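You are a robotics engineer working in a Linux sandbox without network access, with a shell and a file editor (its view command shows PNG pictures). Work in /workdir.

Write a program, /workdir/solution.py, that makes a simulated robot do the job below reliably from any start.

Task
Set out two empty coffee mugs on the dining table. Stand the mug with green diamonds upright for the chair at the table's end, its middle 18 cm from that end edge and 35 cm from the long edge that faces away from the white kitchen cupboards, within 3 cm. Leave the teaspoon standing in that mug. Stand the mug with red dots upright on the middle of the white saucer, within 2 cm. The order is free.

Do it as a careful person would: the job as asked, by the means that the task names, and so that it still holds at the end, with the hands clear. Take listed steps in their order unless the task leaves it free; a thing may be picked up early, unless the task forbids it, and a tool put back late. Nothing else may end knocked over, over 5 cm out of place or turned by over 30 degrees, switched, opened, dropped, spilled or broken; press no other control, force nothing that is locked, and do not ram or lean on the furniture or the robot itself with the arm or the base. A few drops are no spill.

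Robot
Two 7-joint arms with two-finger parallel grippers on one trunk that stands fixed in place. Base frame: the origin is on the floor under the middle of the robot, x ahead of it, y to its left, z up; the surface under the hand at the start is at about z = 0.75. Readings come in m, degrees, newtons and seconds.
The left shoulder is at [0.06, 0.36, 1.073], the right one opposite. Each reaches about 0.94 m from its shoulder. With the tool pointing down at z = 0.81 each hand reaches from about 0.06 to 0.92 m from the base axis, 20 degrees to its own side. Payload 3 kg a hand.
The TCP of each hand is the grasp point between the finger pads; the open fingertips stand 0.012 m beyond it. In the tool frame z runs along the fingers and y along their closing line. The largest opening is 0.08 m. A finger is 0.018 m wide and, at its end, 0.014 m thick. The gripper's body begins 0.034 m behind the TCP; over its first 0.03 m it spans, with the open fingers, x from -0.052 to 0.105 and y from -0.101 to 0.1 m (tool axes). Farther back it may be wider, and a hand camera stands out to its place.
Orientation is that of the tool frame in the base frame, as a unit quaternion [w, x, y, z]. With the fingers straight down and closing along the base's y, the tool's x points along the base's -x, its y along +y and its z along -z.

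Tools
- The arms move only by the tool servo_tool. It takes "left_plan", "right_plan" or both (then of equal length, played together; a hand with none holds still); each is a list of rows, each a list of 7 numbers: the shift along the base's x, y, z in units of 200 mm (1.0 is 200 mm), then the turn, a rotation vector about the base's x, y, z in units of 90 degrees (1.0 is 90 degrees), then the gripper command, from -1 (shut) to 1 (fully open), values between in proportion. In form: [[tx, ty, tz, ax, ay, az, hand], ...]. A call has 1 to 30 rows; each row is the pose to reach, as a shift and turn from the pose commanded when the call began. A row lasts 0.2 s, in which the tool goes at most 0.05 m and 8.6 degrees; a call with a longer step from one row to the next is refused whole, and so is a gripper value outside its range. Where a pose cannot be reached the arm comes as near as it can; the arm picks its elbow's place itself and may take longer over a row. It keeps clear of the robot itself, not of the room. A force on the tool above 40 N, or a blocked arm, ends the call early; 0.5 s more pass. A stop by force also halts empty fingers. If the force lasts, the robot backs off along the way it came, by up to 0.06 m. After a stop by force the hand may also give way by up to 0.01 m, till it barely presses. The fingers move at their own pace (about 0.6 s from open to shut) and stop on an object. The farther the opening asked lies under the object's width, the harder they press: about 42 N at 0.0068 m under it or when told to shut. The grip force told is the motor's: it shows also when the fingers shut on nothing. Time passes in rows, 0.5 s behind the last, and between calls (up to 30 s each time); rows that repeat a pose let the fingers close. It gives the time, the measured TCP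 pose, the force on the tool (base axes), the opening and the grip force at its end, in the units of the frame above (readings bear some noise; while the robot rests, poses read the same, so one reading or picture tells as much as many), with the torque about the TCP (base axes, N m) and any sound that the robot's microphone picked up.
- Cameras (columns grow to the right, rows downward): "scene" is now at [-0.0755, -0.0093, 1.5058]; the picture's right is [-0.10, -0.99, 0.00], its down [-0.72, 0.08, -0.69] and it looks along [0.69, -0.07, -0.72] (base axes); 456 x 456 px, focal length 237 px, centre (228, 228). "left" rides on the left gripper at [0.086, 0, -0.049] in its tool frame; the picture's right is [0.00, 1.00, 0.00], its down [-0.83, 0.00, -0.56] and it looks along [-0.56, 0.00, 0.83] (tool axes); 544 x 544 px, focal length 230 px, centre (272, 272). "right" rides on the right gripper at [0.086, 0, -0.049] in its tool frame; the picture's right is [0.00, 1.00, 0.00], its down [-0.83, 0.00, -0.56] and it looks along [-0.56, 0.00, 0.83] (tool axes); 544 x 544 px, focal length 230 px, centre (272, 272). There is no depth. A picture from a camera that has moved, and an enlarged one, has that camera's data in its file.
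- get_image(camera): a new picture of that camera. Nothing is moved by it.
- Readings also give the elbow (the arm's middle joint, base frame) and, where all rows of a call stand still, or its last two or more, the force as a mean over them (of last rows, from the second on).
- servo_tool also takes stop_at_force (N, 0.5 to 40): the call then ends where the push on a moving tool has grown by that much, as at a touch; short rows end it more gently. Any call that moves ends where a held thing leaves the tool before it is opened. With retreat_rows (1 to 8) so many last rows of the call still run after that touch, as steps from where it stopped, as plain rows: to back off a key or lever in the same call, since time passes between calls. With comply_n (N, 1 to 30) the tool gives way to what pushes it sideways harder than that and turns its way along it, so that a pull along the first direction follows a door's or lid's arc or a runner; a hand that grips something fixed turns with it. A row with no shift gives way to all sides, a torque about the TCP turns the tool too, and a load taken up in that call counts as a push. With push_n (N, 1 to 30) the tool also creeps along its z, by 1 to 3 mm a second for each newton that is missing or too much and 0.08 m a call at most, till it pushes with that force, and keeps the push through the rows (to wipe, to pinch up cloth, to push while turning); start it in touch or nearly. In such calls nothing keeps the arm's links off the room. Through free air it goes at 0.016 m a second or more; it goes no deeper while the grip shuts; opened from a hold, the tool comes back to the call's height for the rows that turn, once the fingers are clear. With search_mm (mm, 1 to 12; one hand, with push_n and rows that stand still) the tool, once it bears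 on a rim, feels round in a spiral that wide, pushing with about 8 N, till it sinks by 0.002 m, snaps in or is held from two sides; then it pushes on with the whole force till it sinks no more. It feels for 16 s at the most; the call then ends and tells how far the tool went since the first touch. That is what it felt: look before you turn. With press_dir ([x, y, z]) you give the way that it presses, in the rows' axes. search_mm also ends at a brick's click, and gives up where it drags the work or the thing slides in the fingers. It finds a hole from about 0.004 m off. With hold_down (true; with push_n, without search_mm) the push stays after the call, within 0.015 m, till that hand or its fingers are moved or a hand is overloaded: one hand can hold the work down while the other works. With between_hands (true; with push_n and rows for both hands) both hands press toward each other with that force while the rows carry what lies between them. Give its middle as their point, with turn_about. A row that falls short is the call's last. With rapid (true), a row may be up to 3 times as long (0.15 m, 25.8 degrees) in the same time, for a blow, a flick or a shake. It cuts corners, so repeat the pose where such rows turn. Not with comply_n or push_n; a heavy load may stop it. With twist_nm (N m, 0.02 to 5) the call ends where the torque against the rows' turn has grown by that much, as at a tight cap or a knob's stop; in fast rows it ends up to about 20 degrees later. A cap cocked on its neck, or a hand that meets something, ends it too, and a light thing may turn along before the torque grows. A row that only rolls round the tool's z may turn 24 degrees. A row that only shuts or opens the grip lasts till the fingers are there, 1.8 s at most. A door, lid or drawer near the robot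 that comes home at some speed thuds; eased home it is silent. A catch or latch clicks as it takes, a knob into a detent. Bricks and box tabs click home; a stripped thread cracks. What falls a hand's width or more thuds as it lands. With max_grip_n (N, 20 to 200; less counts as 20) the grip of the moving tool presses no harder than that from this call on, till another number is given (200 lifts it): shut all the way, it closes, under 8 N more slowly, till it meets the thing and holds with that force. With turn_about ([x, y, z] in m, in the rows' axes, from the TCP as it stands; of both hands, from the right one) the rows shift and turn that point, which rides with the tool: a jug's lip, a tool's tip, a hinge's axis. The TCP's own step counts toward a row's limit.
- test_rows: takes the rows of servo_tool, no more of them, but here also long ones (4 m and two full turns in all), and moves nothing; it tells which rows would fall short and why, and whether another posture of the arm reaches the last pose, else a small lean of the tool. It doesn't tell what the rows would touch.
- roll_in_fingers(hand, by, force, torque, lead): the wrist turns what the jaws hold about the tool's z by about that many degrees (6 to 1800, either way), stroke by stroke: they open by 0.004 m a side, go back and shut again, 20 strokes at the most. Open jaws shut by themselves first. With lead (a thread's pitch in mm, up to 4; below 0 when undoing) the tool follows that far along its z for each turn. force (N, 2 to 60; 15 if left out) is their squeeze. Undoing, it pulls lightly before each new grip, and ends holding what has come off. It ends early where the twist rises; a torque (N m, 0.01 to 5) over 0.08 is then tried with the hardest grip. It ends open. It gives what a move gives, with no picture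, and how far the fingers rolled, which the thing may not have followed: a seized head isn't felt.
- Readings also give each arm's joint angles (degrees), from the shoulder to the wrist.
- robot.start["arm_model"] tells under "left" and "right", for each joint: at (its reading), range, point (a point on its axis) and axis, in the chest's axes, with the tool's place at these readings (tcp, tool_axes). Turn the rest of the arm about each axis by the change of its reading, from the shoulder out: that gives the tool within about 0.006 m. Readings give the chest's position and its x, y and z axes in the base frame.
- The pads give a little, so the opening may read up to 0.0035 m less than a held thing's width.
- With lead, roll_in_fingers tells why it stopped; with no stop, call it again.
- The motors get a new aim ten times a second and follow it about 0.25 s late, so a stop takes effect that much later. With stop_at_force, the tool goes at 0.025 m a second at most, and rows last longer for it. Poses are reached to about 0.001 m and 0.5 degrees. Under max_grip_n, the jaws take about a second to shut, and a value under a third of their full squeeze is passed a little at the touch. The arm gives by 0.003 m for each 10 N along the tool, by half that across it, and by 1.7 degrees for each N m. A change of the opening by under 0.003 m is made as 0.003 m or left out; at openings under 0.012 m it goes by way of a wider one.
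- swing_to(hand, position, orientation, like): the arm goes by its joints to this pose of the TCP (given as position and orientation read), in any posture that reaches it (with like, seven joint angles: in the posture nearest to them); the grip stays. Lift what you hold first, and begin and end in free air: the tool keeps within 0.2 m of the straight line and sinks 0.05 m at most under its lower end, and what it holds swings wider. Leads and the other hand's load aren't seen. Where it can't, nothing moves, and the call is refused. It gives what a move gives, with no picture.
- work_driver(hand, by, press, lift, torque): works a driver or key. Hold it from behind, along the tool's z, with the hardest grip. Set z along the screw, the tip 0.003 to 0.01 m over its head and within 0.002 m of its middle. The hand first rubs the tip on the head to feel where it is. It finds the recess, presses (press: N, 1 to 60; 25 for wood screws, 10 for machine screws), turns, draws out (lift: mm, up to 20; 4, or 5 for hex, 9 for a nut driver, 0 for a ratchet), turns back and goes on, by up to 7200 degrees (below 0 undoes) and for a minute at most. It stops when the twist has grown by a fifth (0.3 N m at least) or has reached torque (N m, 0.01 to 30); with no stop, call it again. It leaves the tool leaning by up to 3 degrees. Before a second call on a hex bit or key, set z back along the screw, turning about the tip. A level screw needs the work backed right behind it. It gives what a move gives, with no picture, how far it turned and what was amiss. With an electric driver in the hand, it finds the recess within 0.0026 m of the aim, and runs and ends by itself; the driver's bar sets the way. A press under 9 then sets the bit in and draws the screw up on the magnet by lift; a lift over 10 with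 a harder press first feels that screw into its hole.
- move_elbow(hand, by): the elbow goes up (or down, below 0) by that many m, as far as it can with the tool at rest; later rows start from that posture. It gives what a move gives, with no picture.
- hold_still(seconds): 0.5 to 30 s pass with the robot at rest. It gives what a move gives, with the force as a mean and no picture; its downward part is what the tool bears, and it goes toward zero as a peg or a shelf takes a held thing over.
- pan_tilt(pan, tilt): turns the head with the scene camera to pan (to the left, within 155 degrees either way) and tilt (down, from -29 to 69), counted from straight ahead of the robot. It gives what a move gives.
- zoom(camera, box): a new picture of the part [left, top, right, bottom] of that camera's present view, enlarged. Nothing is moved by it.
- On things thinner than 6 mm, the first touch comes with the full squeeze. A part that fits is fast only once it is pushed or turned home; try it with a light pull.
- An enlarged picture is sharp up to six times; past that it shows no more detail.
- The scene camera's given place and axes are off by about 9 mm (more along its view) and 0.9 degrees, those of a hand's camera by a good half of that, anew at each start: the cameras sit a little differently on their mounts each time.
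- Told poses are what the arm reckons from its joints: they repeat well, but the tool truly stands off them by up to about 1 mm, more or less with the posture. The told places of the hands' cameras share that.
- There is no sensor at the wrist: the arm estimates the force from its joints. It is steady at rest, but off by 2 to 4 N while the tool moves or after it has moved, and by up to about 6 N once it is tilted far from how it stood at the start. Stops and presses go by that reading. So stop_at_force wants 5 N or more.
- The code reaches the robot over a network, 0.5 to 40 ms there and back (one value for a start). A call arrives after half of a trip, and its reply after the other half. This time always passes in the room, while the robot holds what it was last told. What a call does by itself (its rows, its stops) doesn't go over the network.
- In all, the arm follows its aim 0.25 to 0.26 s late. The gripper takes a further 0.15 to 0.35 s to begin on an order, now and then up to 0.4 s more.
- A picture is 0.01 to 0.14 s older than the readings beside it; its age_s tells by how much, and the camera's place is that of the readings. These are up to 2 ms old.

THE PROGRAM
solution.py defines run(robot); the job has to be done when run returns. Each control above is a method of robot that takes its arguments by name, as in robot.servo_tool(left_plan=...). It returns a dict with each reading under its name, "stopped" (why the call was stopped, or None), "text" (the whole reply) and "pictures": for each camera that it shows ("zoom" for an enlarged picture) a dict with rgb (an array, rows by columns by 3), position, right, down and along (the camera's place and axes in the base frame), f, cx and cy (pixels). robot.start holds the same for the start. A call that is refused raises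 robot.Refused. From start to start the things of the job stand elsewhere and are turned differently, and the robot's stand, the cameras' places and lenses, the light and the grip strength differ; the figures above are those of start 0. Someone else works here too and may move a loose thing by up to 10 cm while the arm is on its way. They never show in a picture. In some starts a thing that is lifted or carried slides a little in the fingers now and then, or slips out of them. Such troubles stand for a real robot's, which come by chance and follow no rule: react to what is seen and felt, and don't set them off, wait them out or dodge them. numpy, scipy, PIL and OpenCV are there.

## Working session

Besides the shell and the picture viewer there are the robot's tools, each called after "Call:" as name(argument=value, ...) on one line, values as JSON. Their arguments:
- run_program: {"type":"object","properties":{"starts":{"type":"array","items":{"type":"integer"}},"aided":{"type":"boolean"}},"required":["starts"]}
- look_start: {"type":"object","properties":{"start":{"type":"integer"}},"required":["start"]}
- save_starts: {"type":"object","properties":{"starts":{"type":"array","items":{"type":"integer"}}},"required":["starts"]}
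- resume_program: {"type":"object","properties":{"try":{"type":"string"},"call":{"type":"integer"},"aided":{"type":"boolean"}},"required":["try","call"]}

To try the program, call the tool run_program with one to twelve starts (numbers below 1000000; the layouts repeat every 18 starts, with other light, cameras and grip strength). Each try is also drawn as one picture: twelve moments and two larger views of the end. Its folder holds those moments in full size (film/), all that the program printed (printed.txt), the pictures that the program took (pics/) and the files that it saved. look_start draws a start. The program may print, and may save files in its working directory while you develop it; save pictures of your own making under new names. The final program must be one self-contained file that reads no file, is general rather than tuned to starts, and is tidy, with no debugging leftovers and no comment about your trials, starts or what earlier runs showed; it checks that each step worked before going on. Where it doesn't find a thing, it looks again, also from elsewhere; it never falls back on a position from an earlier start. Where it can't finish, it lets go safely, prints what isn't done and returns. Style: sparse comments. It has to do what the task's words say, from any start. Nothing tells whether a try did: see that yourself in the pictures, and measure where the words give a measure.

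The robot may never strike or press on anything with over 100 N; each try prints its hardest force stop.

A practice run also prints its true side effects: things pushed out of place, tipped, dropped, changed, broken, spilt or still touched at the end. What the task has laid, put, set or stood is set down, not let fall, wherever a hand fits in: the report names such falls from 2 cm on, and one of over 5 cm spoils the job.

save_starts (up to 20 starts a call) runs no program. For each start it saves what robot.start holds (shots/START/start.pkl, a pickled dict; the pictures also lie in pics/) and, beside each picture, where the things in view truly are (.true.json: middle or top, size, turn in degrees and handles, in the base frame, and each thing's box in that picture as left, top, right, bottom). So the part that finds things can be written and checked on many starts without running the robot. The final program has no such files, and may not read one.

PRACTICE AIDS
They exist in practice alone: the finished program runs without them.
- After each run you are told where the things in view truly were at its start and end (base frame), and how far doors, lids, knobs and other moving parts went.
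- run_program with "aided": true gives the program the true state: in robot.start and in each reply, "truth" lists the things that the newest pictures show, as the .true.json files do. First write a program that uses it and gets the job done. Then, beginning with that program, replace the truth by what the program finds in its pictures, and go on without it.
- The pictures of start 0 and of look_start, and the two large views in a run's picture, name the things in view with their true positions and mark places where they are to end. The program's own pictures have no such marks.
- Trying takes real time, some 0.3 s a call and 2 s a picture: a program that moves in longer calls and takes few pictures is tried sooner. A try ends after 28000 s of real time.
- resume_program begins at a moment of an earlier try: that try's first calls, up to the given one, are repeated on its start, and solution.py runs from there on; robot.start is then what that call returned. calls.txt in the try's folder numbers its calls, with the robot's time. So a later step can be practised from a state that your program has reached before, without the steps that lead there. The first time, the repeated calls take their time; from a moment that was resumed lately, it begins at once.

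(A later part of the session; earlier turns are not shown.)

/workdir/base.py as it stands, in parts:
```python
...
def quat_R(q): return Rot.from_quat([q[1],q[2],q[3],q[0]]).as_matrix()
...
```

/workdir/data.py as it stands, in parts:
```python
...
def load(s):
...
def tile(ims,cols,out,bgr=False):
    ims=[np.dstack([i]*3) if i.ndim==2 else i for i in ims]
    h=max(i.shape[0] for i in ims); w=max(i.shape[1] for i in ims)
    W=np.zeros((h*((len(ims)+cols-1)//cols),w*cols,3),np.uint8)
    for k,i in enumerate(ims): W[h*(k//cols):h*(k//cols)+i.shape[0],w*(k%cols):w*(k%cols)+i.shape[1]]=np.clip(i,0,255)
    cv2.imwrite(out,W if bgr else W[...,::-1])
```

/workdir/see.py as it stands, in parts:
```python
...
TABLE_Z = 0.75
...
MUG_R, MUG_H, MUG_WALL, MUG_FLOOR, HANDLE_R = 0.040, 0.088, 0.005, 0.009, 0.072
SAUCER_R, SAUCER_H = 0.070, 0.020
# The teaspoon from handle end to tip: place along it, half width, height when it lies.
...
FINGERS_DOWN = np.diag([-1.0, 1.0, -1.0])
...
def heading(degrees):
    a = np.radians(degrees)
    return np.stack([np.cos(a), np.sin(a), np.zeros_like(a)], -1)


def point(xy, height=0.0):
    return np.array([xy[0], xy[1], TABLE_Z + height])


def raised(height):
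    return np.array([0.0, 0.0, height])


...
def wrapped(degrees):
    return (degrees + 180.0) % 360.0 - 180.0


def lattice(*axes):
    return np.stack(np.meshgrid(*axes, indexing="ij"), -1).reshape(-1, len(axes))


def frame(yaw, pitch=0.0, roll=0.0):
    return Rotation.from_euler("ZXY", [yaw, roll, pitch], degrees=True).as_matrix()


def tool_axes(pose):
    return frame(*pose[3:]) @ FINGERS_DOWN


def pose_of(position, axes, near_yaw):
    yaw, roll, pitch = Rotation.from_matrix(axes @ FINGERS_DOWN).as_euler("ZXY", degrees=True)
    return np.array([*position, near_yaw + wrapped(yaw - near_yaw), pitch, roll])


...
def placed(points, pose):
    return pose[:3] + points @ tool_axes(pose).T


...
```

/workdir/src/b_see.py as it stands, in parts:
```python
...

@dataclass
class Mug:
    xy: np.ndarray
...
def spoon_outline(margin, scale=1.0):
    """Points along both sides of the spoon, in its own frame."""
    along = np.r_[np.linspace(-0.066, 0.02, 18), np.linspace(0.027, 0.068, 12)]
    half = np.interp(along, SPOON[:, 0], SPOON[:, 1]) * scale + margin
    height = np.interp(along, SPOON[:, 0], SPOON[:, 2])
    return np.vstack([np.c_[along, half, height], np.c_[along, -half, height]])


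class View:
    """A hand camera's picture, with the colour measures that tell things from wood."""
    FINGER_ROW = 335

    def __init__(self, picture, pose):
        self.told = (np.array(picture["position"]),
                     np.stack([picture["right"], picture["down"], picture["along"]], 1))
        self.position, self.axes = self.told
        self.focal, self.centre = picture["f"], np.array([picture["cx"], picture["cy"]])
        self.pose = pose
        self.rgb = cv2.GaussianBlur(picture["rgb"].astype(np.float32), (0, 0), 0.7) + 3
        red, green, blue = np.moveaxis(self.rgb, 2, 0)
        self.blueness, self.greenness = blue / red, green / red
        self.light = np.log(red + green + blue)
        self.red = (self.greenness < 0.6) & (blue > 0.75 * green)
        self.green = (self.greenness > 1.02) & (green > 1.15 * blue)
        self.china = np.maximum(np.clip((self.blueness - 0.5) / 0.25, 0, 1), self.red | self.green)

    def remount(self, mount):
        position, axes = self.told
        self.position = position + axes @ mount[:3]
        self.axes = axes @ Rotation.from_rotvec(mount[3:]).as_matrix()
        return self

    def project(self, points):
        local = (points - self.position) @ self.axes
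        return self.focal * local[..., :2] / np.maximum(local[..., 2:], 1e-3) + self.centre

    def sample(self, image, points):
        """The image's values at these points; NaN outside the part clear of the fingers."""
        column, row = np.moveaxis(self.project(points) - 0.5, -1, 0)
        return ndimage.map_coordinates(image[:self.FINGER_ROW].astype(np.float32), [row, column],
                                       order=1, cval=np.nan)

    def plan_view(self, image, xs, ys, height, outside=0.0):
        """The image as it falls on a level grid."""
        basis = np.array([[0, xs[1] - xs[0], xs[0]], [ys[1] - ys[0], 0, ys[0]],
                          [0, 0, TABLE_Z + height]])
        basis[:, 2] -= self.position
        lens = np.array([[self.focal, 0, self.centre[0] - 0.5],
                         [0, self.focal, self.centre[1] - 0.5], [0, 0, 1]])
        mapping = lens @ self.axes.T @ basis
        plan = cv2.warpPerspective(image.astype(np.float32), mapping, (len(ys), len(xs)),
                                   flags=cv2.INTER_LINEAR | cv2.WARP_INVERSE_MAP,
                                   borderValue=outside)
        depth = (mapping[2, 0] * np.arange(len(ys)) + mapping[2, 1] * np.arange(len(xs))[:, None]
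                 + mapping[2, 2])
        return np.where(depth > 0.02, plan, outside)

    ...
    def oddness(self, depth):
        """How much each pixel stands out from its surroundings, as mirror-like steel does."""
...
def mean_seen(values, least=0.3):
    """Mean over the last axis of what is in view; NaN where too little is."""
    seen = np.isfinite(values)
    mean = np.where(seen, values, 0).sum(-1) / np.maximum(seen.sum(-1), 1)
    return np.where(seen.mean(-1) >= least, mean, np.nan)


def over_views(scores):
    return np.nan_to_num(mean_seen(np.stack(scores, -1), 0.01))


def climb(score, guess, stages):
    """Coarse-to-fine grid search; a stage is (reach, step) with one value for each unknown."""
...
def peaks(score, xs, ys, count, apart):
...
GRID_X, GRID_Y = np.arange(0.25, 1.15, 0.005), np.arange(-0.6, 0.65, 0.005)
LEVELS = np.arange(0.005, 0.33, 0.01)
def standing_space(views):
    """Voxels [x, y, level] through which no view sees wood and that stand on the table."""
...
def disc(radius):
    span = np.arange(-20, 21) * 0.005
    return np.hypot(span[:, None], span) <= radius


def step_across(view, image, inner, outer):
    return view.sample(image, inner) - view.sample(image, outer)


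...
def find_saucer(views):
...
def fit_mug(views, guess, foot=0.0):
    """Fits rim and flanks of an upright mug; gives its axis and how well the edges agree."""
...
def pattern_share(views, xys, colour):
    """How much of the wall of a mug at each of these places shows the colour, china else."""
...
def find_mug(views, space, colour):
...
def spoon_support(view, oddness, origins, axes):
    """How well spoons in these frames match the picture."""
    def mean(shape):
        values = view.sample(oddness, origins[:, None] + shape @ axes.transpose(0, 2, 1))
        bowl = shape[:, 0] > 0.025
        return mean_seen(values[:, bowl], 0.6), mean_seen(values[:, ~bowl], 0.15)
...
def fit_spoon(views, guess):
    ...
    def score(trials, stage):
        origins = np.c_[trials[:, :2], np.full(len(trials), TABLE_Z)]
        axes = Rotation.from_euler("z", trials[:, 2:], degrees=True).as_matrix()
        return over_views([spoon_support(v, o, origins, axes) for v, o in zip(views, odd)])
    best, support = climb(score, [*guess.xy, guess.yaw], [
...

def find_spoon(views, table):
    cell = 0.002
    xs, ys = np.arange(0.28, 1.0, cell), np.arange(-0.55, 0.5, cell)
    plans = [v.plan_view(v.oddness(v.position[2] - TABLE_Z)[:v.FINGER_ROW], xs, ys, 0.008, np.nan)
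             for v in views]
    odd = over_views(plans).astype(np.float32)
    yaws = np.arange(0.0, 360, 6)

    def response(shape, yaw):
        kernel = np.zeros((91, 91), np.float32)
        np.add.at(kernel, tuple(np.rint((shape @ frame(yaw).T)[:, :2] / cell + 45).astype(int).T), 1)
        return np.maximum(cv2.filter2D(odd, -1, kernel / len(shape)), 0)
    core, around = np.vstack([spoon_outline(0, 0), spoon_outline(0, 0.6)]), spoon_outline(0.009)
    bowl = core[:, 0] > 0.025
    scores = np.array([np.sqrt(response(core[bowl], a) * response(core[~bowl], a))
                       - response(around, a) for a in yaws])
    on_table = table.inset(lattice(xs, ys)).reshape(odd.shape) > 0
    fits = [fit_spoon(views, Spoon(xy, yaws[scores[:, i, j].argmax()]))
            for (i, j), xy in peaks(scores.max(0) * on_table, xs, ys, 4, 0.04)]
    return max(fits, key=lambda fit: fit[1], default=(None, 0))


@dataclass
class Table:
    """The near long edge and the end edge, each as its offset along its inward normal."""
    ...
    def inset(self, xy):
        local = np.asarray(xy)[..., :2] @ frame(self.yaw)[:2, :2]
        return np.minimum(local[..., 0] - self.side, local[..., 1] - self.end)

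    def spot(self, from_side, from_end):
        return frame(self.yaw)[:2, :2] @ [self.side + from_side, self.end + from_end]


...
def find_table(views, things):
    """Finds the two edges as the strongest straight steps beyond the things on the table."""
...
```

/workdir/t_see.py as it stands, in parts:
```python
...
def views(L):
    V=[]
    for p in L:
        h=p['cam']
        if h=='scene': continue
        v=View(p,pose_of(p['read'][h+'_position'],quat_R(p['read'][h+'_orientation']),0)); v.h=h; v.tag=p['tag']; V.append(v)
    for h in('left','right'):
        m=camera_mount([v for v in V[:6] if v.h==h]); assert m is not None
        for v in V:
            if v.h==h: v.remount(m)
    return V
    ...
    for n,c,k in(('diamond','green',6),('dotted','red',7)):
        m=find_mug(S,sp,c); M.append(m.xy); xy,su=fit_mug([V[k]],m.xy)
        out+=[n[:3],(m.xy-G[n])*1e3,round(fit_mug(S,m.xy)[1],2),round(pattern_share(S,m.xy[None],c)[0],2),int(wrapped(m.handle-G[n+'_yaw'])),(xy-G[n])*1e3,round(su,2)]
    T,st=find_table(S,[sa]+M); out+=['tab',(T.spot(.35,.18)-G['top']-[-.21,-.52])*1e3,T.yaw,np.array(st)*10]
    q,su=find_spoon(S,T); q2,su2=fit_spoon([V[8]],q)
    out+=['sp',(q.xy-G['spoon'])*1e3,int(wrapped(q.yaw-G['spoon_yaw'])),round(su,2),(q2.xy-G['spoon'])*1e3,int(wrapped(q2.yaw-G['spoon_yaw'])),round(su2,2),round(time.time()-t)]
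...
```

View /tmp/a.png

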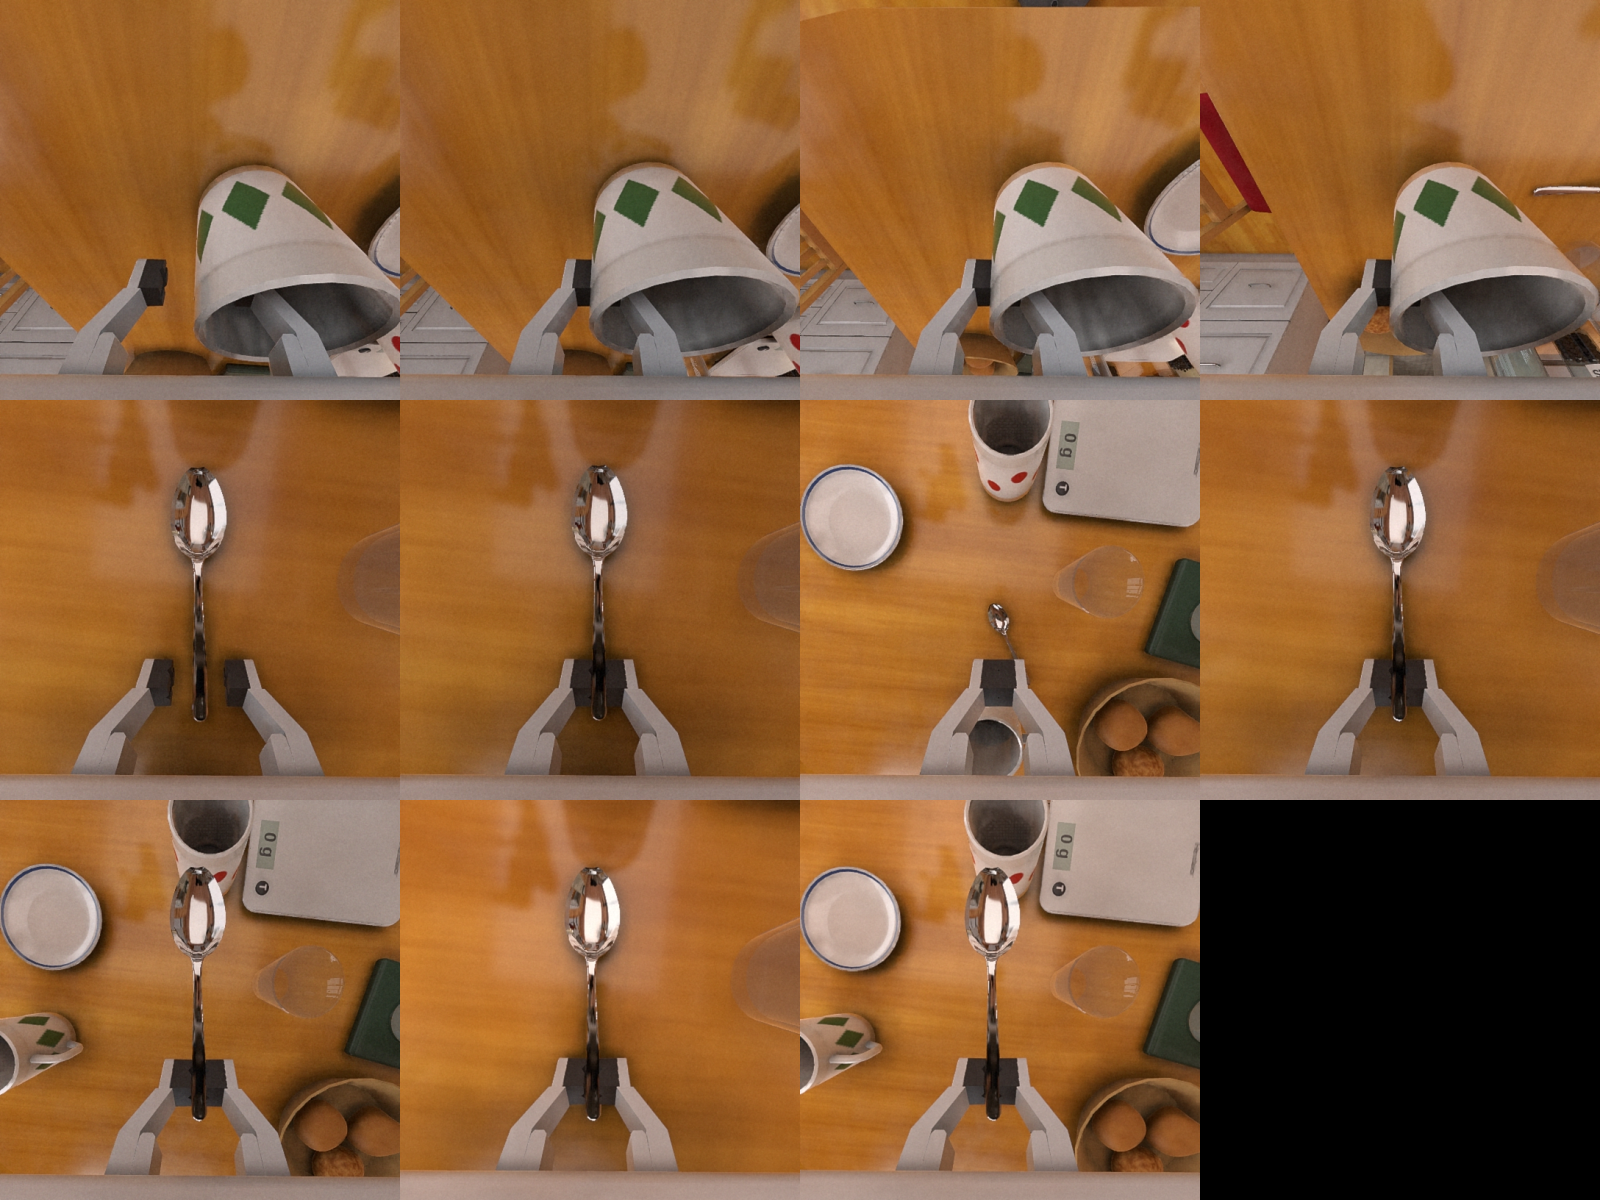

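```bash
cd /workdir && python3 - <<'E'
s=open('src/a_head.py').read()
s=s.replace('''def frame(yaw, pitch=0.0, roll=0.0):
    return Rotation.from_euler("ZXY", [yaw, roll, pitch], degrees=True).as_matrix()


def tool_axes(pose):
    return frame(*pose[3:]) @ FINGERS_DOWN
''','''def frame(yaw, pitch=0.0, roll=0.0):
    angles = np.stack(np.broadcast_arrays(yaw, roll, pitch), -1)
    return Rotation.from_euler("ZXY", angles, degrees=True).as_matrix()


def tool_axes(pose):
    return frame(*pose.T[3:]) @ FINGERS_DOWN
''')
s=s.replace('''    return pose[:3] + points @ tool_axes(pose).T
''','''    return pose[..., None, :3] + points @ np.swapaxes(tool_axes(pose), -1, -2)


def in_tool(points, pose):
    return (points - pose[:3]) @ tool_axes(pose)
''')
s=s.replace("SAUCER_R, SAUCER_H = 0.070, 0.020","SAUCER_R, SAUCER_H, SAUCER_FLOOR = 0.070, 0.020, 0.006")
open('src/a_head.py','w').write(s)

s=open('src/b_see.py').read()
s=s.replace('''def find_spoon(views, table):''','''def find_spoon(views, table, taken):
    """The best match for the spoon on the table, away from the points of other things."""''')
s=s.replace('''    odd = over_views(plans).astype(np.float32)''','''    odd = np.nan_to_num(mean_seen(np.stack(plans, -1), 1.5 / len(views))).astype(np.float32)''')
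s=s.replace('''    on_table = table.inset(lattice(xs, ys)).reshape(odd.shape) > 0
''','''    cells = lattice(xs, ys, [TABLE_Z + 0.045])
    free = (table.inset(cells) > 0) & (cKDTree(taken).query(cells, distance_upper_bound=0.012)[0] > 1)
''')
s=s.replace("scores.max(0) * on_table,","scores.max(0) * free.reshape(odd.shape),")
s=s.replace('''    return max(fits, key=lambda fit: fit[1], default=(None, 0))


@dataclass
class Table''','''    spoon, support = max(fits, key=lambda fit: fit[1], default=(None, 0))
    return spoon if support > 0.3 else None


@dataclass
class Hold:
    """Where along the spoon the fingers are, and how far they lean back from its bowl."""
    along: float
    pitch: float
    flip: bool = False

    def pose(self, spoon):
        """The tool's pose with its fingertips on the table."""
        lean = np.radians(abs(self.pitch))
        height = 0.012 * np.cos(lean) + 0.009 * np.sin(lean)
        return np.array([*point(spoon.xy, height) + self.along * heading(spoon.yaw),
                         spoon.yaw + (0 if self.flip else 180), self.pitch, 0])

    def shape(self, points):
        """Points of the spoon's frame in the tool's."""
        return in_tool(point((0, 0)) + points, self.pose(Spoon(np.zeros(2), 0.0)))


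def fit_hold(view, guess):
    """Measures from its outline how the spoon sits in the fingers."""
    colours = np.log(np.moveaxis(view.rgb, 2, 0))
    inner, outer = spoon_outline(-0.0008)[::1], spoon_outline(0.0008)
    bowl = inner[:, 0] > 0.025
    tip = np.array([[0.069, 0, 0.009]] * 3), np.array([[0.0715, 0, 0.009]] * 3)
    rims = np.stack([np.vstack([inner[bowl], tip[0]]), np.vstack([outer[bowl], tip[1]])])

    def score(trials, stage):
        points = np.array([Hold(a, p).shape(rims) + [0, side, 0] for a, p, side in trials])
        seen = np.array([view.sample(c, placed(points, view.pose)) for c in colours])
        contrast = np.clip(np.abs(seen[:, :, 0] - seen[:, :, 1]).mean(0) / 0.35, 0, 1)
        drift = np.abs(trials[:, 0] - guess.along) * 3 + np.abs(trials[:, 1] - guess.pitch) * 0.002
        return np.nan_to_num(mean_seen(contrast, 0.7)) - drift
    best, support = climb(score, [guess.along, guess.pitch, 0], [
        ((0.015, 30, 0.003), (0.0015, 2.5, 0.001)), ((0.001, 2, 0.0005), (0.0005, 1, 0.0005))])
    return Hold(*best[:2]), support


@dataclass
class Table''')
s=s.replace("axes = Rotation.from_euler(\"z\", trials[:, 2:], degrees=True).as_matrix()\n        return over_views([spoon_support(v, o, origins, axes)","axes = frame(trials[:, 2])\n        return over_views([spoon_support(v, o, origins, axes)")
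s=s.replace('''def step_across(''','''def cells_near(points, reach):
    cells = lattice(GRID_X, GRID_Y)
    gaps = cKDTree(points[:, :2]).query(cells, distance_upper_bound=reach)[0]
    return np.isfinite(gaps).reshape(len(GRID_X), -1)


def find_clutter(views, space, known):
    """Points that fill whatever else stands on the table. Wide pale things are flat ones."""
    height = (space * (LEVELS + 0.005)).max(2)
    pale = np.min([v.plan_view(v.china, GRID_X, GRID_Y, 0.02, 1.0) for v in views], 0) > 0.5
    flat = ndimage.binary_opening(ndimage.binary_fill_holes(pale), np.ones((23, 23)))
    flat = ndimage.binary_dilation(flat, disc(0.016)) & (height > 0) & (height < 0.15)
    height[flat] = 0.025
    stands = (height > 0.022) & ~cells_near(known, 0.018)
    stands = ndimage.binary_opening(stands, np.ones((4, 4)))
    solid = stands[..., None] & (LEVELS < height[..., None])
    skin = np.argwhere(solid & ~ndimage.binary_erosion(solid, np.ones((3, 3, 3))))
    return np.c_[GRID_X[skin[:, 0]], GRID_Y[skin[:, 1]], TABLE_Z + LEVELS[skin[:, 2]] + 0.005]


def step_across(''')
s=s.replace('''@dataclass
class Spoon:''','''def saucer_points(xy):
    return point(xy) + np.array([r * heading(a) + raised(SAUCER_H * r / SAUCER_R)
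                                 for r in np.linspace(0.01, SAUCER_R, 7) for a in range(0, 360, 6)])


@dataclass
class Spoon:''')
open('src/b_see.py','w').write(s)
E
cat src/a_head.py src/b_see.py > see.py
cat > t_hold.py <<'E'
from t_see import *
for f in ('007_start4','008_start4','008_start40'):
    L=pickle.load(open(f'runs/{f}/log.pkl','rb'))
    for p in L[5 if f[2]=='7' else 0:]:
        if p['tag'] in('at','closed','held'):
            v=View(p,pose_of(p['read']['right_position'],quat_R(p['read']['right_orientation']),0))
            t=time.time(); print(f,p['tag'],fit_hold(v,Hold(-0.04,30)),fit_hold(v,Hold(-0.033,18)),time.time()-t)
E
python3 -W ignore t_hold.py
cat > t_cl.py <<'E'
from t_see import *
o=[]
for s in range(18):
    L,G=load(s); S=views(L)[:6]; sp=standing_space(S); sa=find_saucer(S)
    M=[find_mug(S,sp,c) for c in('green','red')]
    T,st=find_table(S,[sa]+[m.xy for m in M])
    known=np.vstack([saucer_points(sa)]+[m.points() for m in M])
    C=find_clutter(S,sp,known); q=find_spoon(S,T,np.vstack([C,known]))
    print(s,len(C),(q.xy-G['spoon'])*1e3,int(wrapped(q.yaw-G['spoon_yaw'])))
    pickle.dump(dict(C=C,sa=sa,M=[(m.xy,m.handle) for m in M],q=(q.xy,q.yaw),T=(T.yaw,T.side,T.end)),open(f'/tmp/scene{s}.pkl','wb'))
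    H=np.zeros(sp.shape[:2]); P=np.vstack([C,known,q.points()]); ij=np.rint((P[:,:2]-[.25,-.6])/.005).astype(int); np.maximum.at(H,tuple(ij.T),P[:,2]-.75)
    im=cv2.applyColorMap(np.clip(H/0.2*255,0,255).astype(np.uint8),cv2.COLORMAP_JET); im[H==0]=0
    g=G['glass']; cv2.circle(im,(int((g[1]+.6)/.005),int((g[0]-.25)/.005)),7,(255,255,255),1)
    g=T.spot(.35,.18); cv2.circle(im,(int((g[1]+.6)/.005),int((g[0]-.25)/.005)),8,(0,255,0),1)
    o.append(cv2.resize(im[::-1,::-1],None,fx=1.5,fy=1.5,interpolation=cv2.INTER_NEAREST))
tile(o,4,'/tmp/m.png',True)
E
python3 -W ignore t_cl.py
```

```text
007_start4 at (Hold(along=np.float64(-0.0425), pitch=np.float64(32.5), flip=False), 0.8011502018681279) (Hold(along=np.float64(-0.044500000000000005), pitch=np.float64(35.0), flip=False), 0.7575671827528212) 0.38021183013916016
007_start4 closed (Hold(along=np.float64(-0.046), pitch=np.float64(35.0), flip=False), 0.7790471021864149) (Hold(along=np.float64(-0.0455), pitch=np.float64(34.5), flip=False), 0.7105526953803168) 0.37390661239624023
007_start4 held (Hold(along=np.float64(-0.042), pitch=np.float64(10.0), flip=False), 0.43848605970902876) (Hold(along=np.float64(-0.0425), pitch=np.float64(9.5), flip=False), 0.4329360365434127) 0.3681151866912842
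008_start4 closed (Hold(along=np.float64(-0.044500000000000005), pitch=np.float64(35.0), flip=False), 0.7965196160210504) (Hold(along=np.float64(-0.043500000000000004), pitch=np.float64(33.0), flip=False), 0.7514783912941262) 0.39157867431640625
008_start4 held (Hold(along=np.float64(-0.044500000000000005), pitch=np.float64(32.5), flip=False), 0.7919317276566117) (Hold(along=np.float64(-0.0445), pitch=np.float64(33.0), flip=False), 0.7590913029423466) 0.37595605850219727
008_start40 closed (Hold(along=np.float64(-0.045000000000000005), pitch=np.float64(35.0), flip=False), 0.7582775115966797) (Hold(along=np.float64(-0.0455), pitch=np.float64(35.5), flip=False), 0.7132245692500362) 0.36076951026916504
008_start40 held (Hold(along=np.float64(-0.0405), pitch=np.float64(29.0), flip=False), 0.8086077926070603) (Hold(along=np.float64(-0.03900000000000001), pitch=np.float64(28.0), flip=False), 0.7426874027958622) 0.36031603813171387
0 51899 [-2.   1.5] 0
1 53297 [-0.5 -0.5] 0
2 49616 [-0.5  1.5] 1
3 47808 [ 0.  -2.5] -1
4 49572 [-1.5  0.5] 0
5 58326 [2.  3.5] 0
6 54555 [ 0. -2.] 0
7 50842 [-0.5 -1.5] 1
8 59921 [0.  1.5] -1Traceback (most recent call last):
  File "/workdir/t_cl.py", line 9, in <module>
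    print(s,len(C),(q.xy-G['spoon'])*1e3,int(wrapped(q.yaw-G['spoon_yaw'])))
                    ^^^^
AttributeError: 'NoneType' object has no attribute 'xy'
```

View /tmp/m.png

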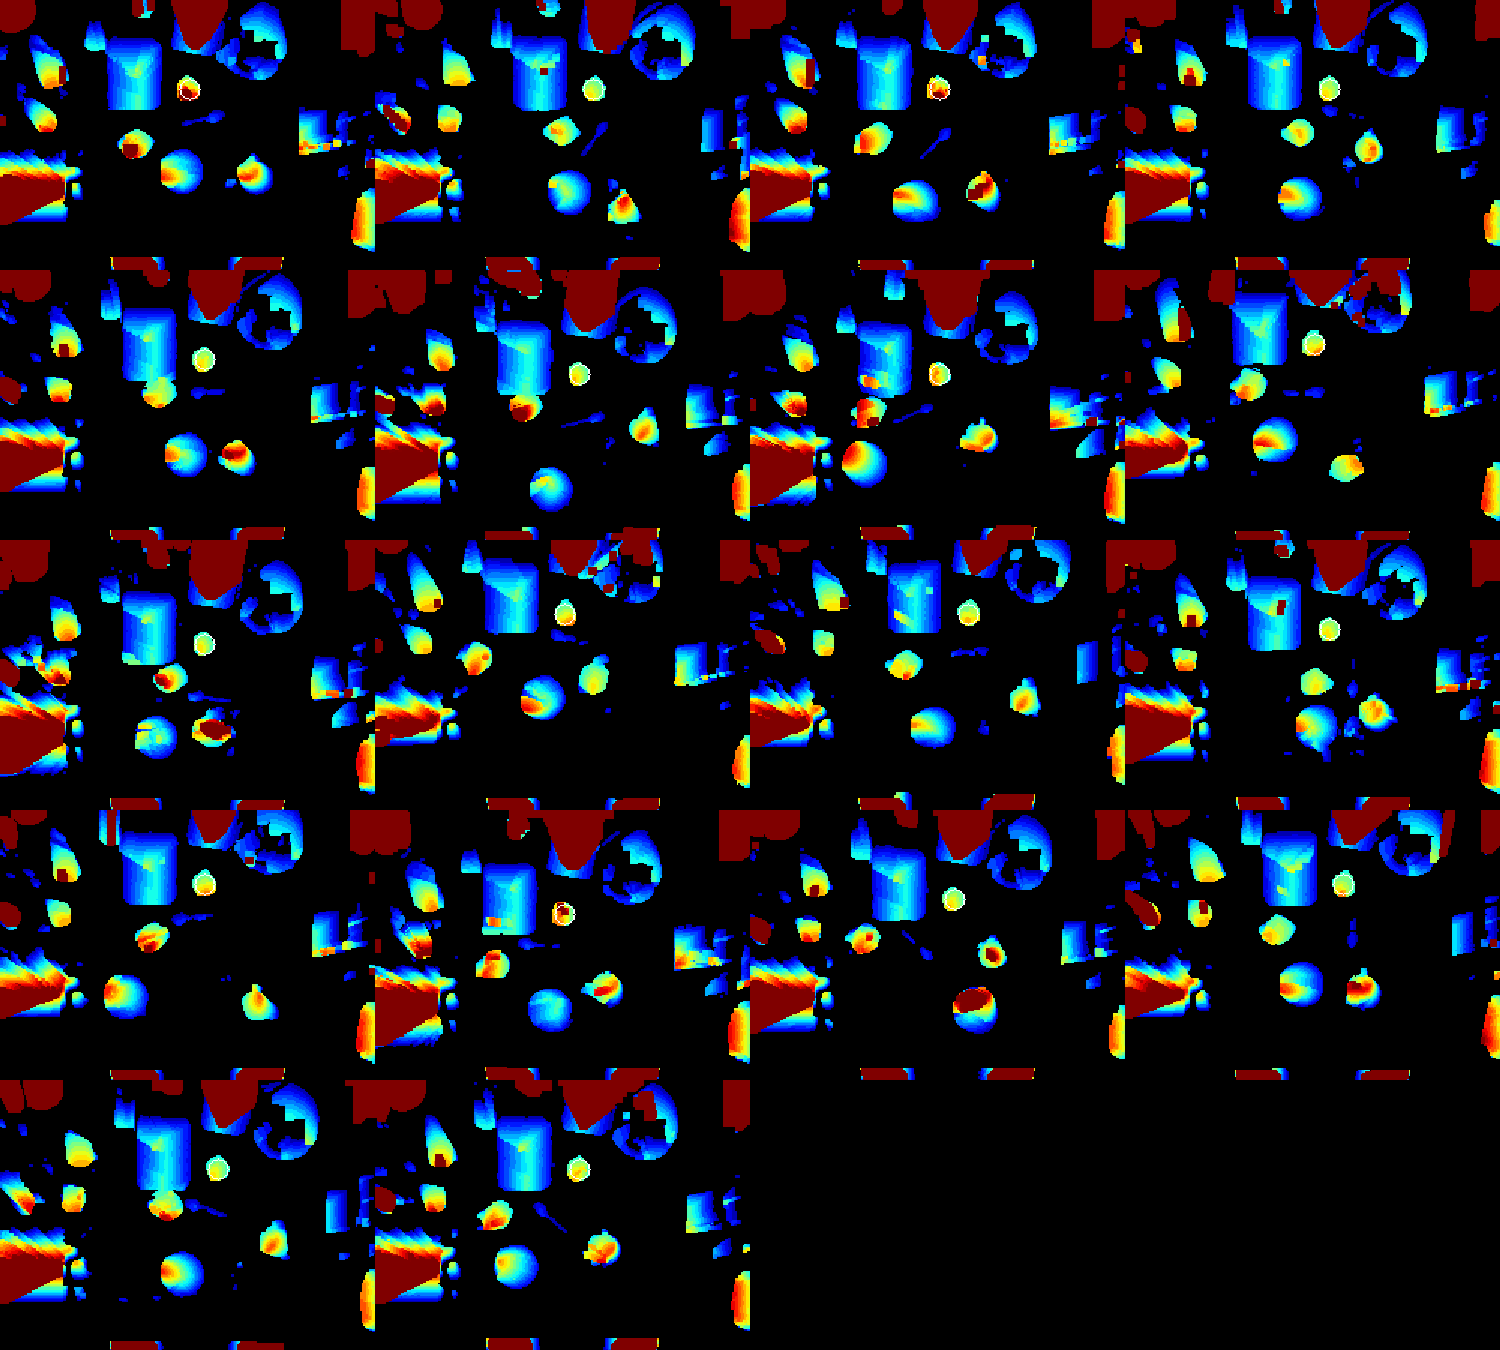

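```bash
cd /workdir && cat > t_mask.py <<'E'
from t_see import *
def mask(v,opening):
    m=np.zeros((544,544),np.uint8)
    tip=lattice([-0.011,0.011],[-0.002,0.017],[-0.006,0.014]); root=lattice([-0.013,0.013],[-0.002,0.032],[-0.036])
    f=np.vstack([tip,root])+[0,opening/2,0]
    for part in (f,f*[1,-1,1],lattice([-0.022,0.022],[-0.1,0.1],[-0.06,-0.032])):
        cv2.fillConvexPoly(m,cv2.convexHull(v.project(placed(part,v.pose)).astype(np.int32)),1)
    return m
o=[]
for s,k in((9,2),(3,3),(12,4)):
    L,G=load(s); v=views(L)[k]; m=mask(v,0.08); im=L[k]['rgb'].copy(); im[cv2.morphologyEx(m,cv2.MORPH_GRADIENT,np.ones((2,2)))>0]=(0,255,0); o.append(im)
L=pickle.load(open('runs/007_start4/log.pkl','rb'))
for k in (0,2,7):
    p=L[k]; v=View(p,pose_of(p['read']['right_position'],quat_R(p['read']['right_orientation']),0)); m=mask(v,p['read']['right_gripper_width']); im=p['rgb'].copy(); im[cv2.morphologyEx(m,cv2.MORPH_GRADIENT,np.ones((2,2)))>0]=(0,255,0); o.append(im)
tile(o,3,'/tmp/a.png')
E
python3 -W ignore t_mask.py
```

```text
(no output)
```

View /tmp/a.png

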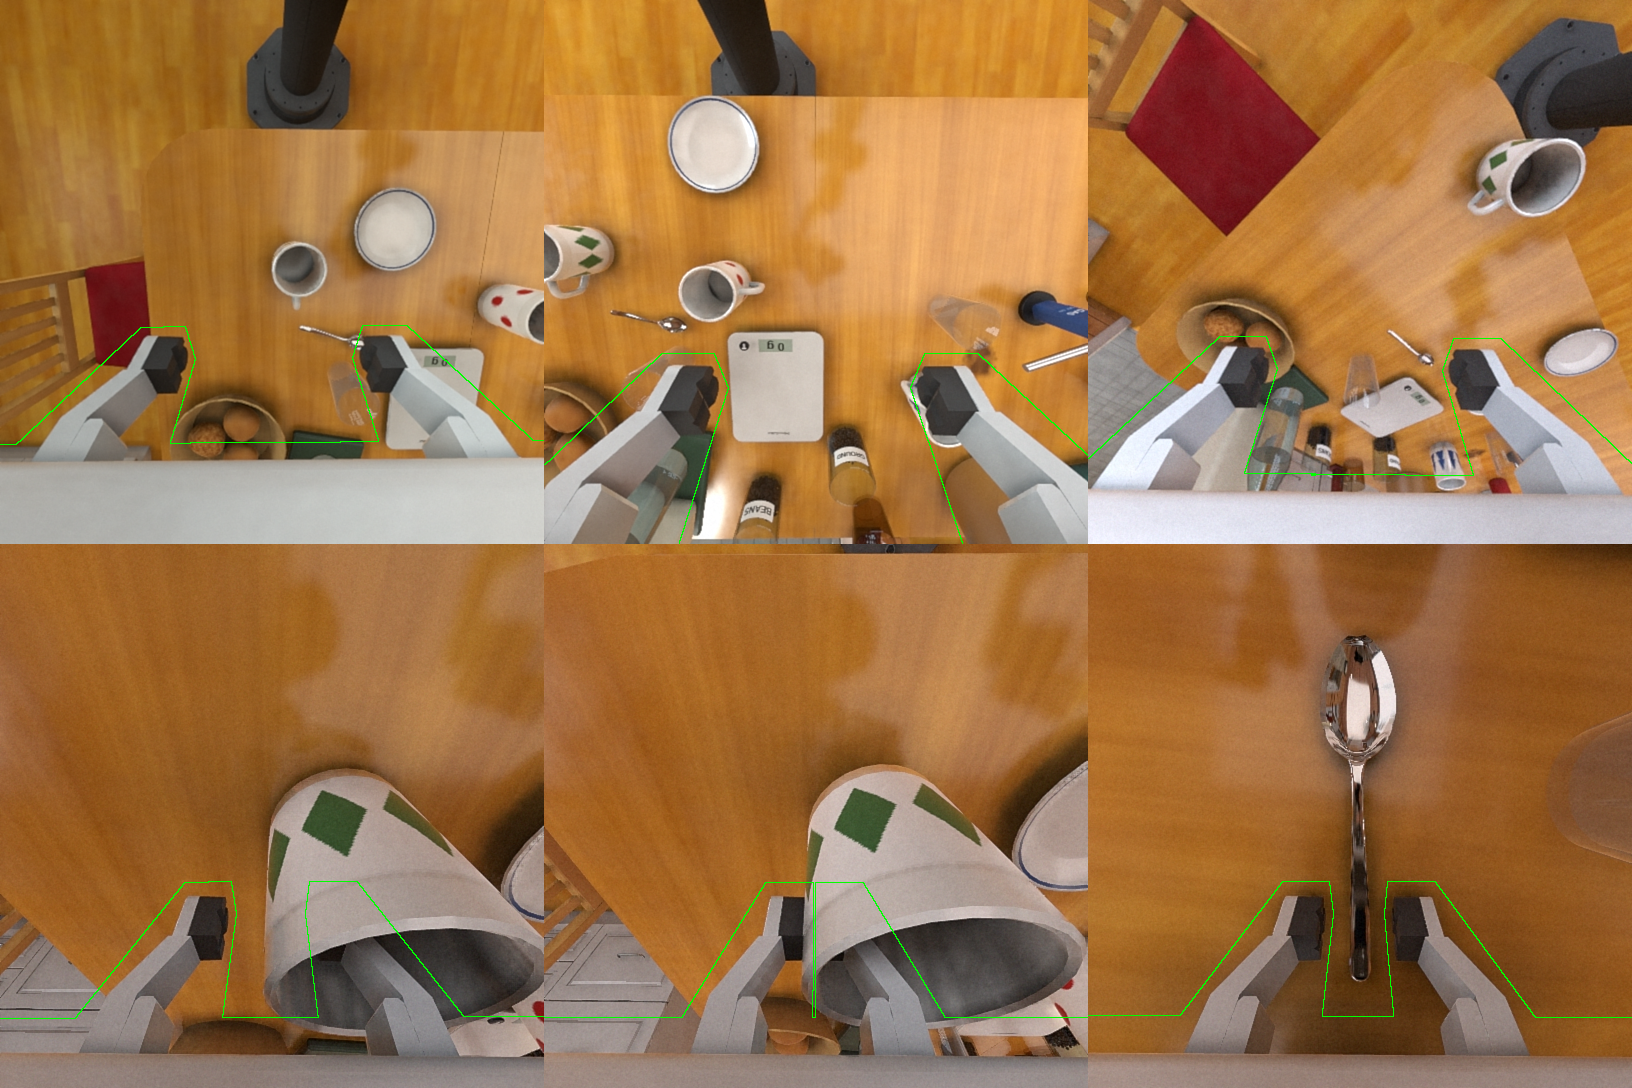

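```bash
cd /workdir && python3 - <<'E'
s=open('src/b_see.py').read()
s=s.replace('''    FINGER_ROW = 335

    def __init__(self, picture, pose):''','''
    def __init__(self, picture, pose, opening, mount):''')
s=s.replace('''        self.position, self.axes = self.told
''','')
s=s.replace('''        self.pose = pose
''','''        self.pose, self.opening = pose, opening
''')
s=s.replace('''self.red | self.green)

    def remount''','''self.red | self.green)
        self.remount(mount)

    def remount''')
s=s.replace('''Rotation.from_rotvec(mount[3:]).as_matrix()
        return self
''','''Rotation.from_rotvec(mount[3:]).as_matrix()
        finger = np.vstack([lattice([-0.011, 0.011], [-0.002, 0.017], [-0.006, 0.014]),
                            lattice([-0.013, 0.013], [-0.002, 0.032], [-0.036])])
        finger[:, 1] += self.opening / 2
        palm = lattice([-0.022, 0.022], [-0.1, 0.1], [-0.06, -0.032])
        self.hand = np.zeros(self.light.shape, np.uint8)
        for part in (finger, finger * [1, -1, 1], palm):
            corners = self.project(placed(part, self.pose)).astype(np.int32)
            cv2.fillConvexPoly(self.hand, cv2.convexHull(corners), 1)
        return self
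''')
s=s.replace('''NaN outside the part clear of the fingers."""''','''NaN out of view and behind the hand."""''')
s=s.replace('''ndimage.map_coordinates(image[:self.FINGER_ROW].astype(np.float32), [row, column],
                                       order=1, cval=np.nan)''','''ndimage.map_coordinates(np.where(self.hand, np.nan, image), [row, column],
                                       order=1, cval=np.nan)''')
s=s.replace('''        plan = cv2.warpPerspective(image.astype(np.float32), mapping, (len(ys), len(xs)),
                                   flags=cv2.INTER_LINEAR | cv2.WARP_INVERSE_MAP,
                                   borderValue=outside)''','''        plan = cv2.warpPerspective(np.where(self.hand, outside, image).astype(np.float32), mapping,
                                   (len(ys), len(xs)), borderValue=outside,
                                   flags=cv2.INTER_LINEAR | cv2.WARP_INVERSE_MAP)''')
s=s.replace("v.oddness(v.position[2] - TABLE_Z)[:v.FINGER_ROW]","v.oddness(v.position[2] - TABLE_Z)")
open('src/b_see.py','w').write(s)
s=open('t_see.py').read()
s=s.replace("quat_R(p['read'][h+'_orientation']),0));","quat_R(p['read'][h+'_orientation']),0),p['read'][h+'_gripper_width'],np.zeros(6));")
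s=s.replace("q,su=find_spoon(S,T);","known=np.vstack([saucer_points(sa)]+[m.points() for m in MM]); C=find_clutter(S,sp,known); q=find_spoon(S,T,np.vstack([C,known])); su=fit_spoon(S,q)[1];")
s=s.replace("    M=[]\n","    M=[]; MM=[]\n").replace("M.append(m.xy);","M.append(m.xy); MM.append(m);")
open('t_see.py','w').write(s)
E
cat src/a_head.py src/b_see.py > see.py; (python3 -W ignore t_see.py $(seq 0 17) > /tmp/o1 2>&1 &) ; sleep 1; python3 -W ignore t_cl.py; sleep 45; cat /tmp/o1;  python3 -W ignore t_cl.py >/dev/null
```

```text
Traceback (most recent call last):
  File "/workdir/t_see.py", line 22, in <module>
    m=find_mug(S,sp,c); M.append(m.xy); MM.append(m); xy,su=fit_mug([V[k]],m.xy)
                                 ^^^^
AttributeError: 'NoneType' object has no attribute 'xy'Traceback (most recent call last):
  File "/workdir/t_cl.py", line 6, in <module>
    T,st=find_table(S,[sa]+[m.xy for m in M])
                            ^^^^
AttributeError: 'NoneType' object has no attribute 'xy'
Traceback (most recent call last):
  File "/workdir/t_cl.py", line 6, in <module>
    T,st=find_table(S,[sa]+[m.xy for m in M])
                            ^^^^
AttributeError: 'NoneType' object has no attribute 'xy'
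```

View /tmp/m.png

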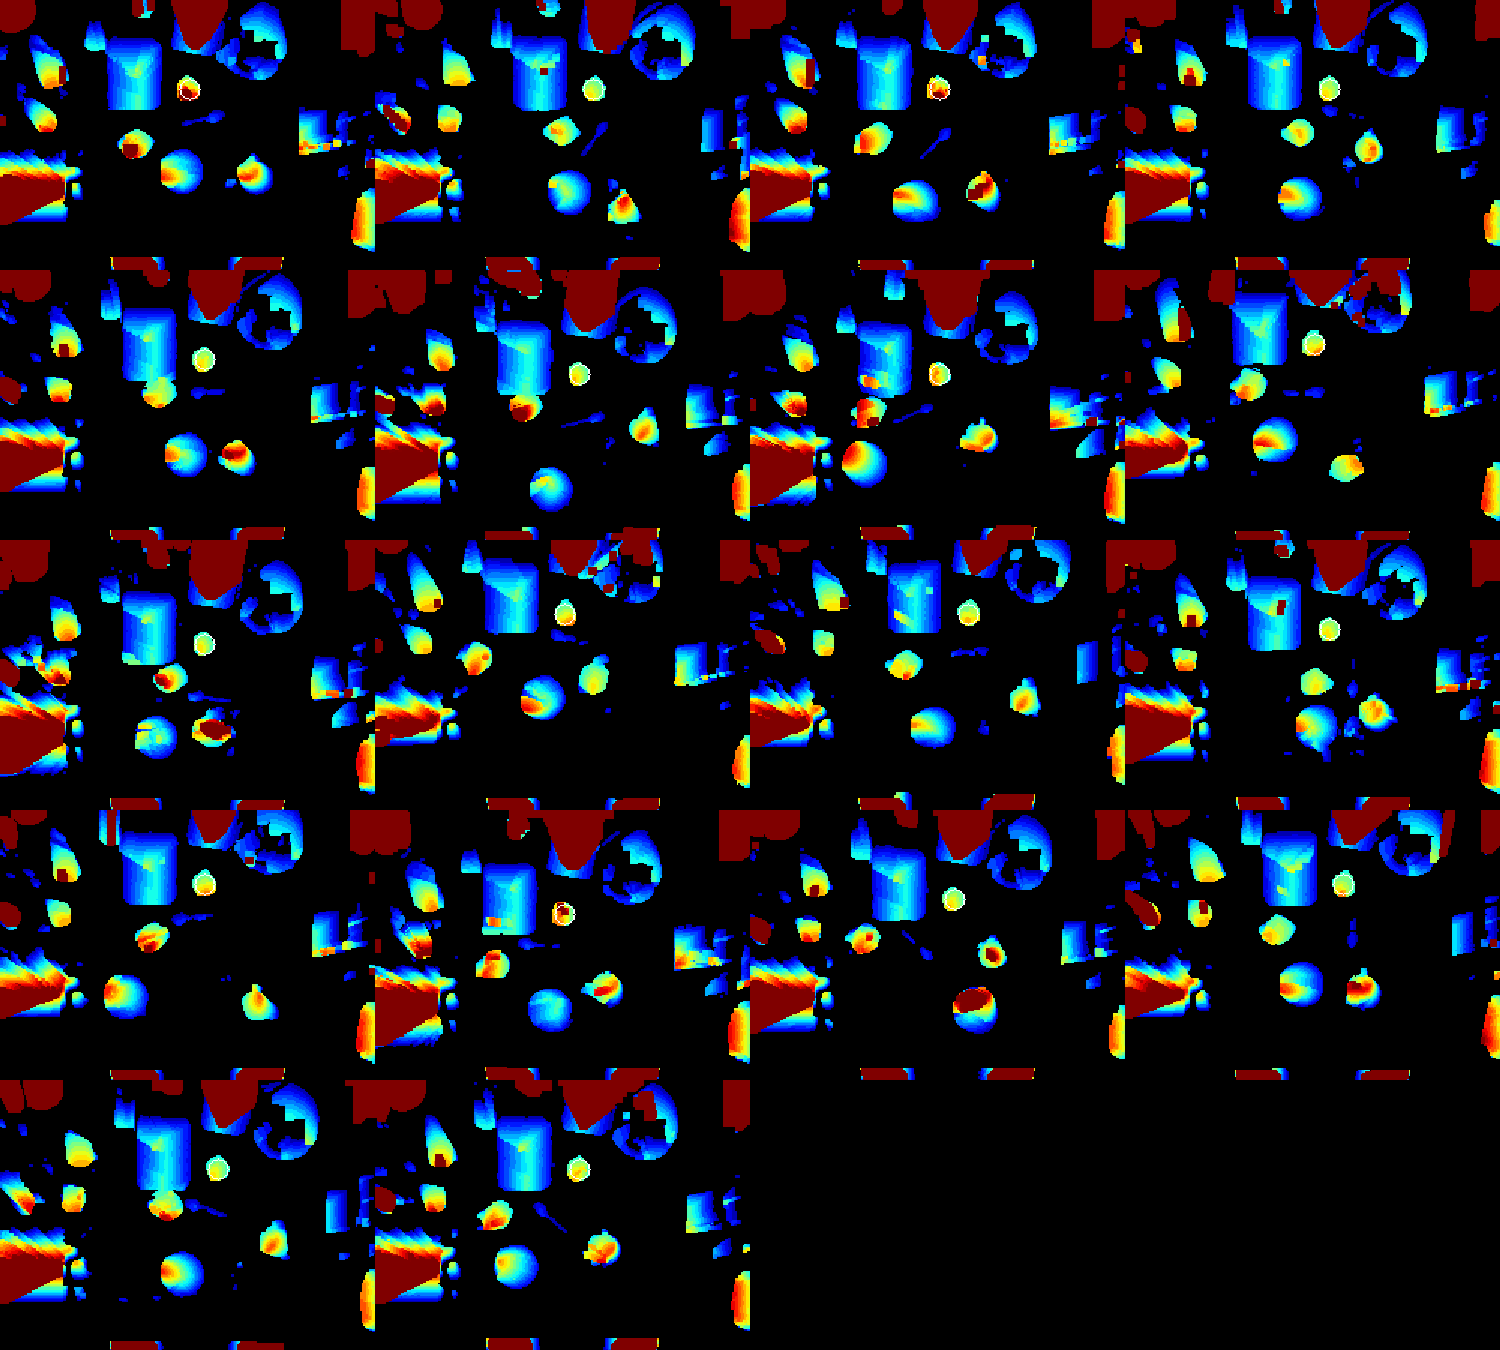

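```bash
cd /workdir && cat > /tmp/d.py <<'E'
import sys; sys.path.insert(0,'/workdir')
from t_see import *
L,G=load(0); S=views(L)[:6]
print([v.hand.mean() for v in S])
sp=standing_space(S); print(sp.mean())
for n,c in(('diamond','green'),('dotted','red')):
    print(fit_mug(S,G[n]),G[n],pattern_share(S,G[n][None],c))
    print(find_mug(S,sp,c))
E
python3 /tmp/d.py
```

```text
[np.float64(0.22604887543252594), np.float64(0.1904229292820069), np.float64(0.2275390625), np.float64(0.19066622512975778), np.float64(0.22259880514705882), np.float64(0.19099061959342561)]
0.14015084175084175
(array([ 0.6, -0.2]), 0.6339572525617974) [ 0.6 -0.2] [0.8]
None
(array([0.7, 0.2]), 0.7789135201102667) [0.7 0.2] [0.7]
Mug(xy=array([0.7, 0.2]), handle=np.float64(92.0), foot=0.0)
```

```bash
cd /workdir && cat >> /tmp/d.py <<'E'
np.set_printoptions(precision=3)
colour='green'; space=sp; views_=S
cells = np.argwhere(ndimage.binary_erosion(space[..., 3:7].all(2), disc(0.025)))
score = np.zeros(space.shape[:2])
score[tuple(cells.T)] = pattern_share(S, np.c_[GRID_X[cells[:, 0]], GRID_Y[cells[:, 1]]],colour)
for ij,g in peaks(score, GRID_X, GRID_Y, 10, 0.02): print(g,score[ij],fit_mug(S,g))
print(G['diamond'])
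E
python3 /tmp/d.py
```

```text
[np.float64(0.22604887543252594), np.float64(0.1904229292820069), np.float64(0.2275390625), np.float64(0.19066622512975778), np.float64(0.22259880514705882), np.float64(0.19099061959342561)]
0.14015084175084175
(array([ 0.6, -0.2]), 0.6339572525617974) [ 0.6 -0.2] [0.8]
None
(array([0.7, 0.2]), 0.7789135201102667) [0.7 0.2] [0.7]
Mug(xy=array([0.7, 0.2]), handle=np.float64(92.0), foot=0.0)
[ 1.08 -0.01] 0.9846807772199911 (array([ 1.061, -0.008]), 0.11593522791926925)
[ 1.06 -0.01] 0.9782426743829828 (array([ 1.061, -0.008]), 0.11444235866492217)
[1.04 0.  ] 0.9655124257447433 (array([ 1.059, -0.007]), 0.1080865303088013)
[ 1.08 -0.03] 0.9593490375831387 (array([ 1.063, -0.011]), 0.0950672415630506)
[ 1.1  -0.01] 0.9505044458384123 (array([1.081, 0.003]), 0.05845773616759719)
[1.06 0.01] 0.9489110277149779 (array([ 1.061, -0.008]), 0.11507159637975264)
[ 1.1  -0.04] 0.9435653801979806 (array([ 1.109, -0.044]), 0.0551394146528688)
[ 1.12 -0.05] 0.9412681098793461 (array([ 1.109, -0.044]), 0.055647877243546036)
[1.08 0.01] 0.9375270365455145 (array([ 1.061, -0.008]), 0.11589474773800768)
[1.115 0.005] 0.9199831610381317 (array([ 1.102, -0.009]), 0.04133268902907978)
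[ 0.568 -0.192]
```

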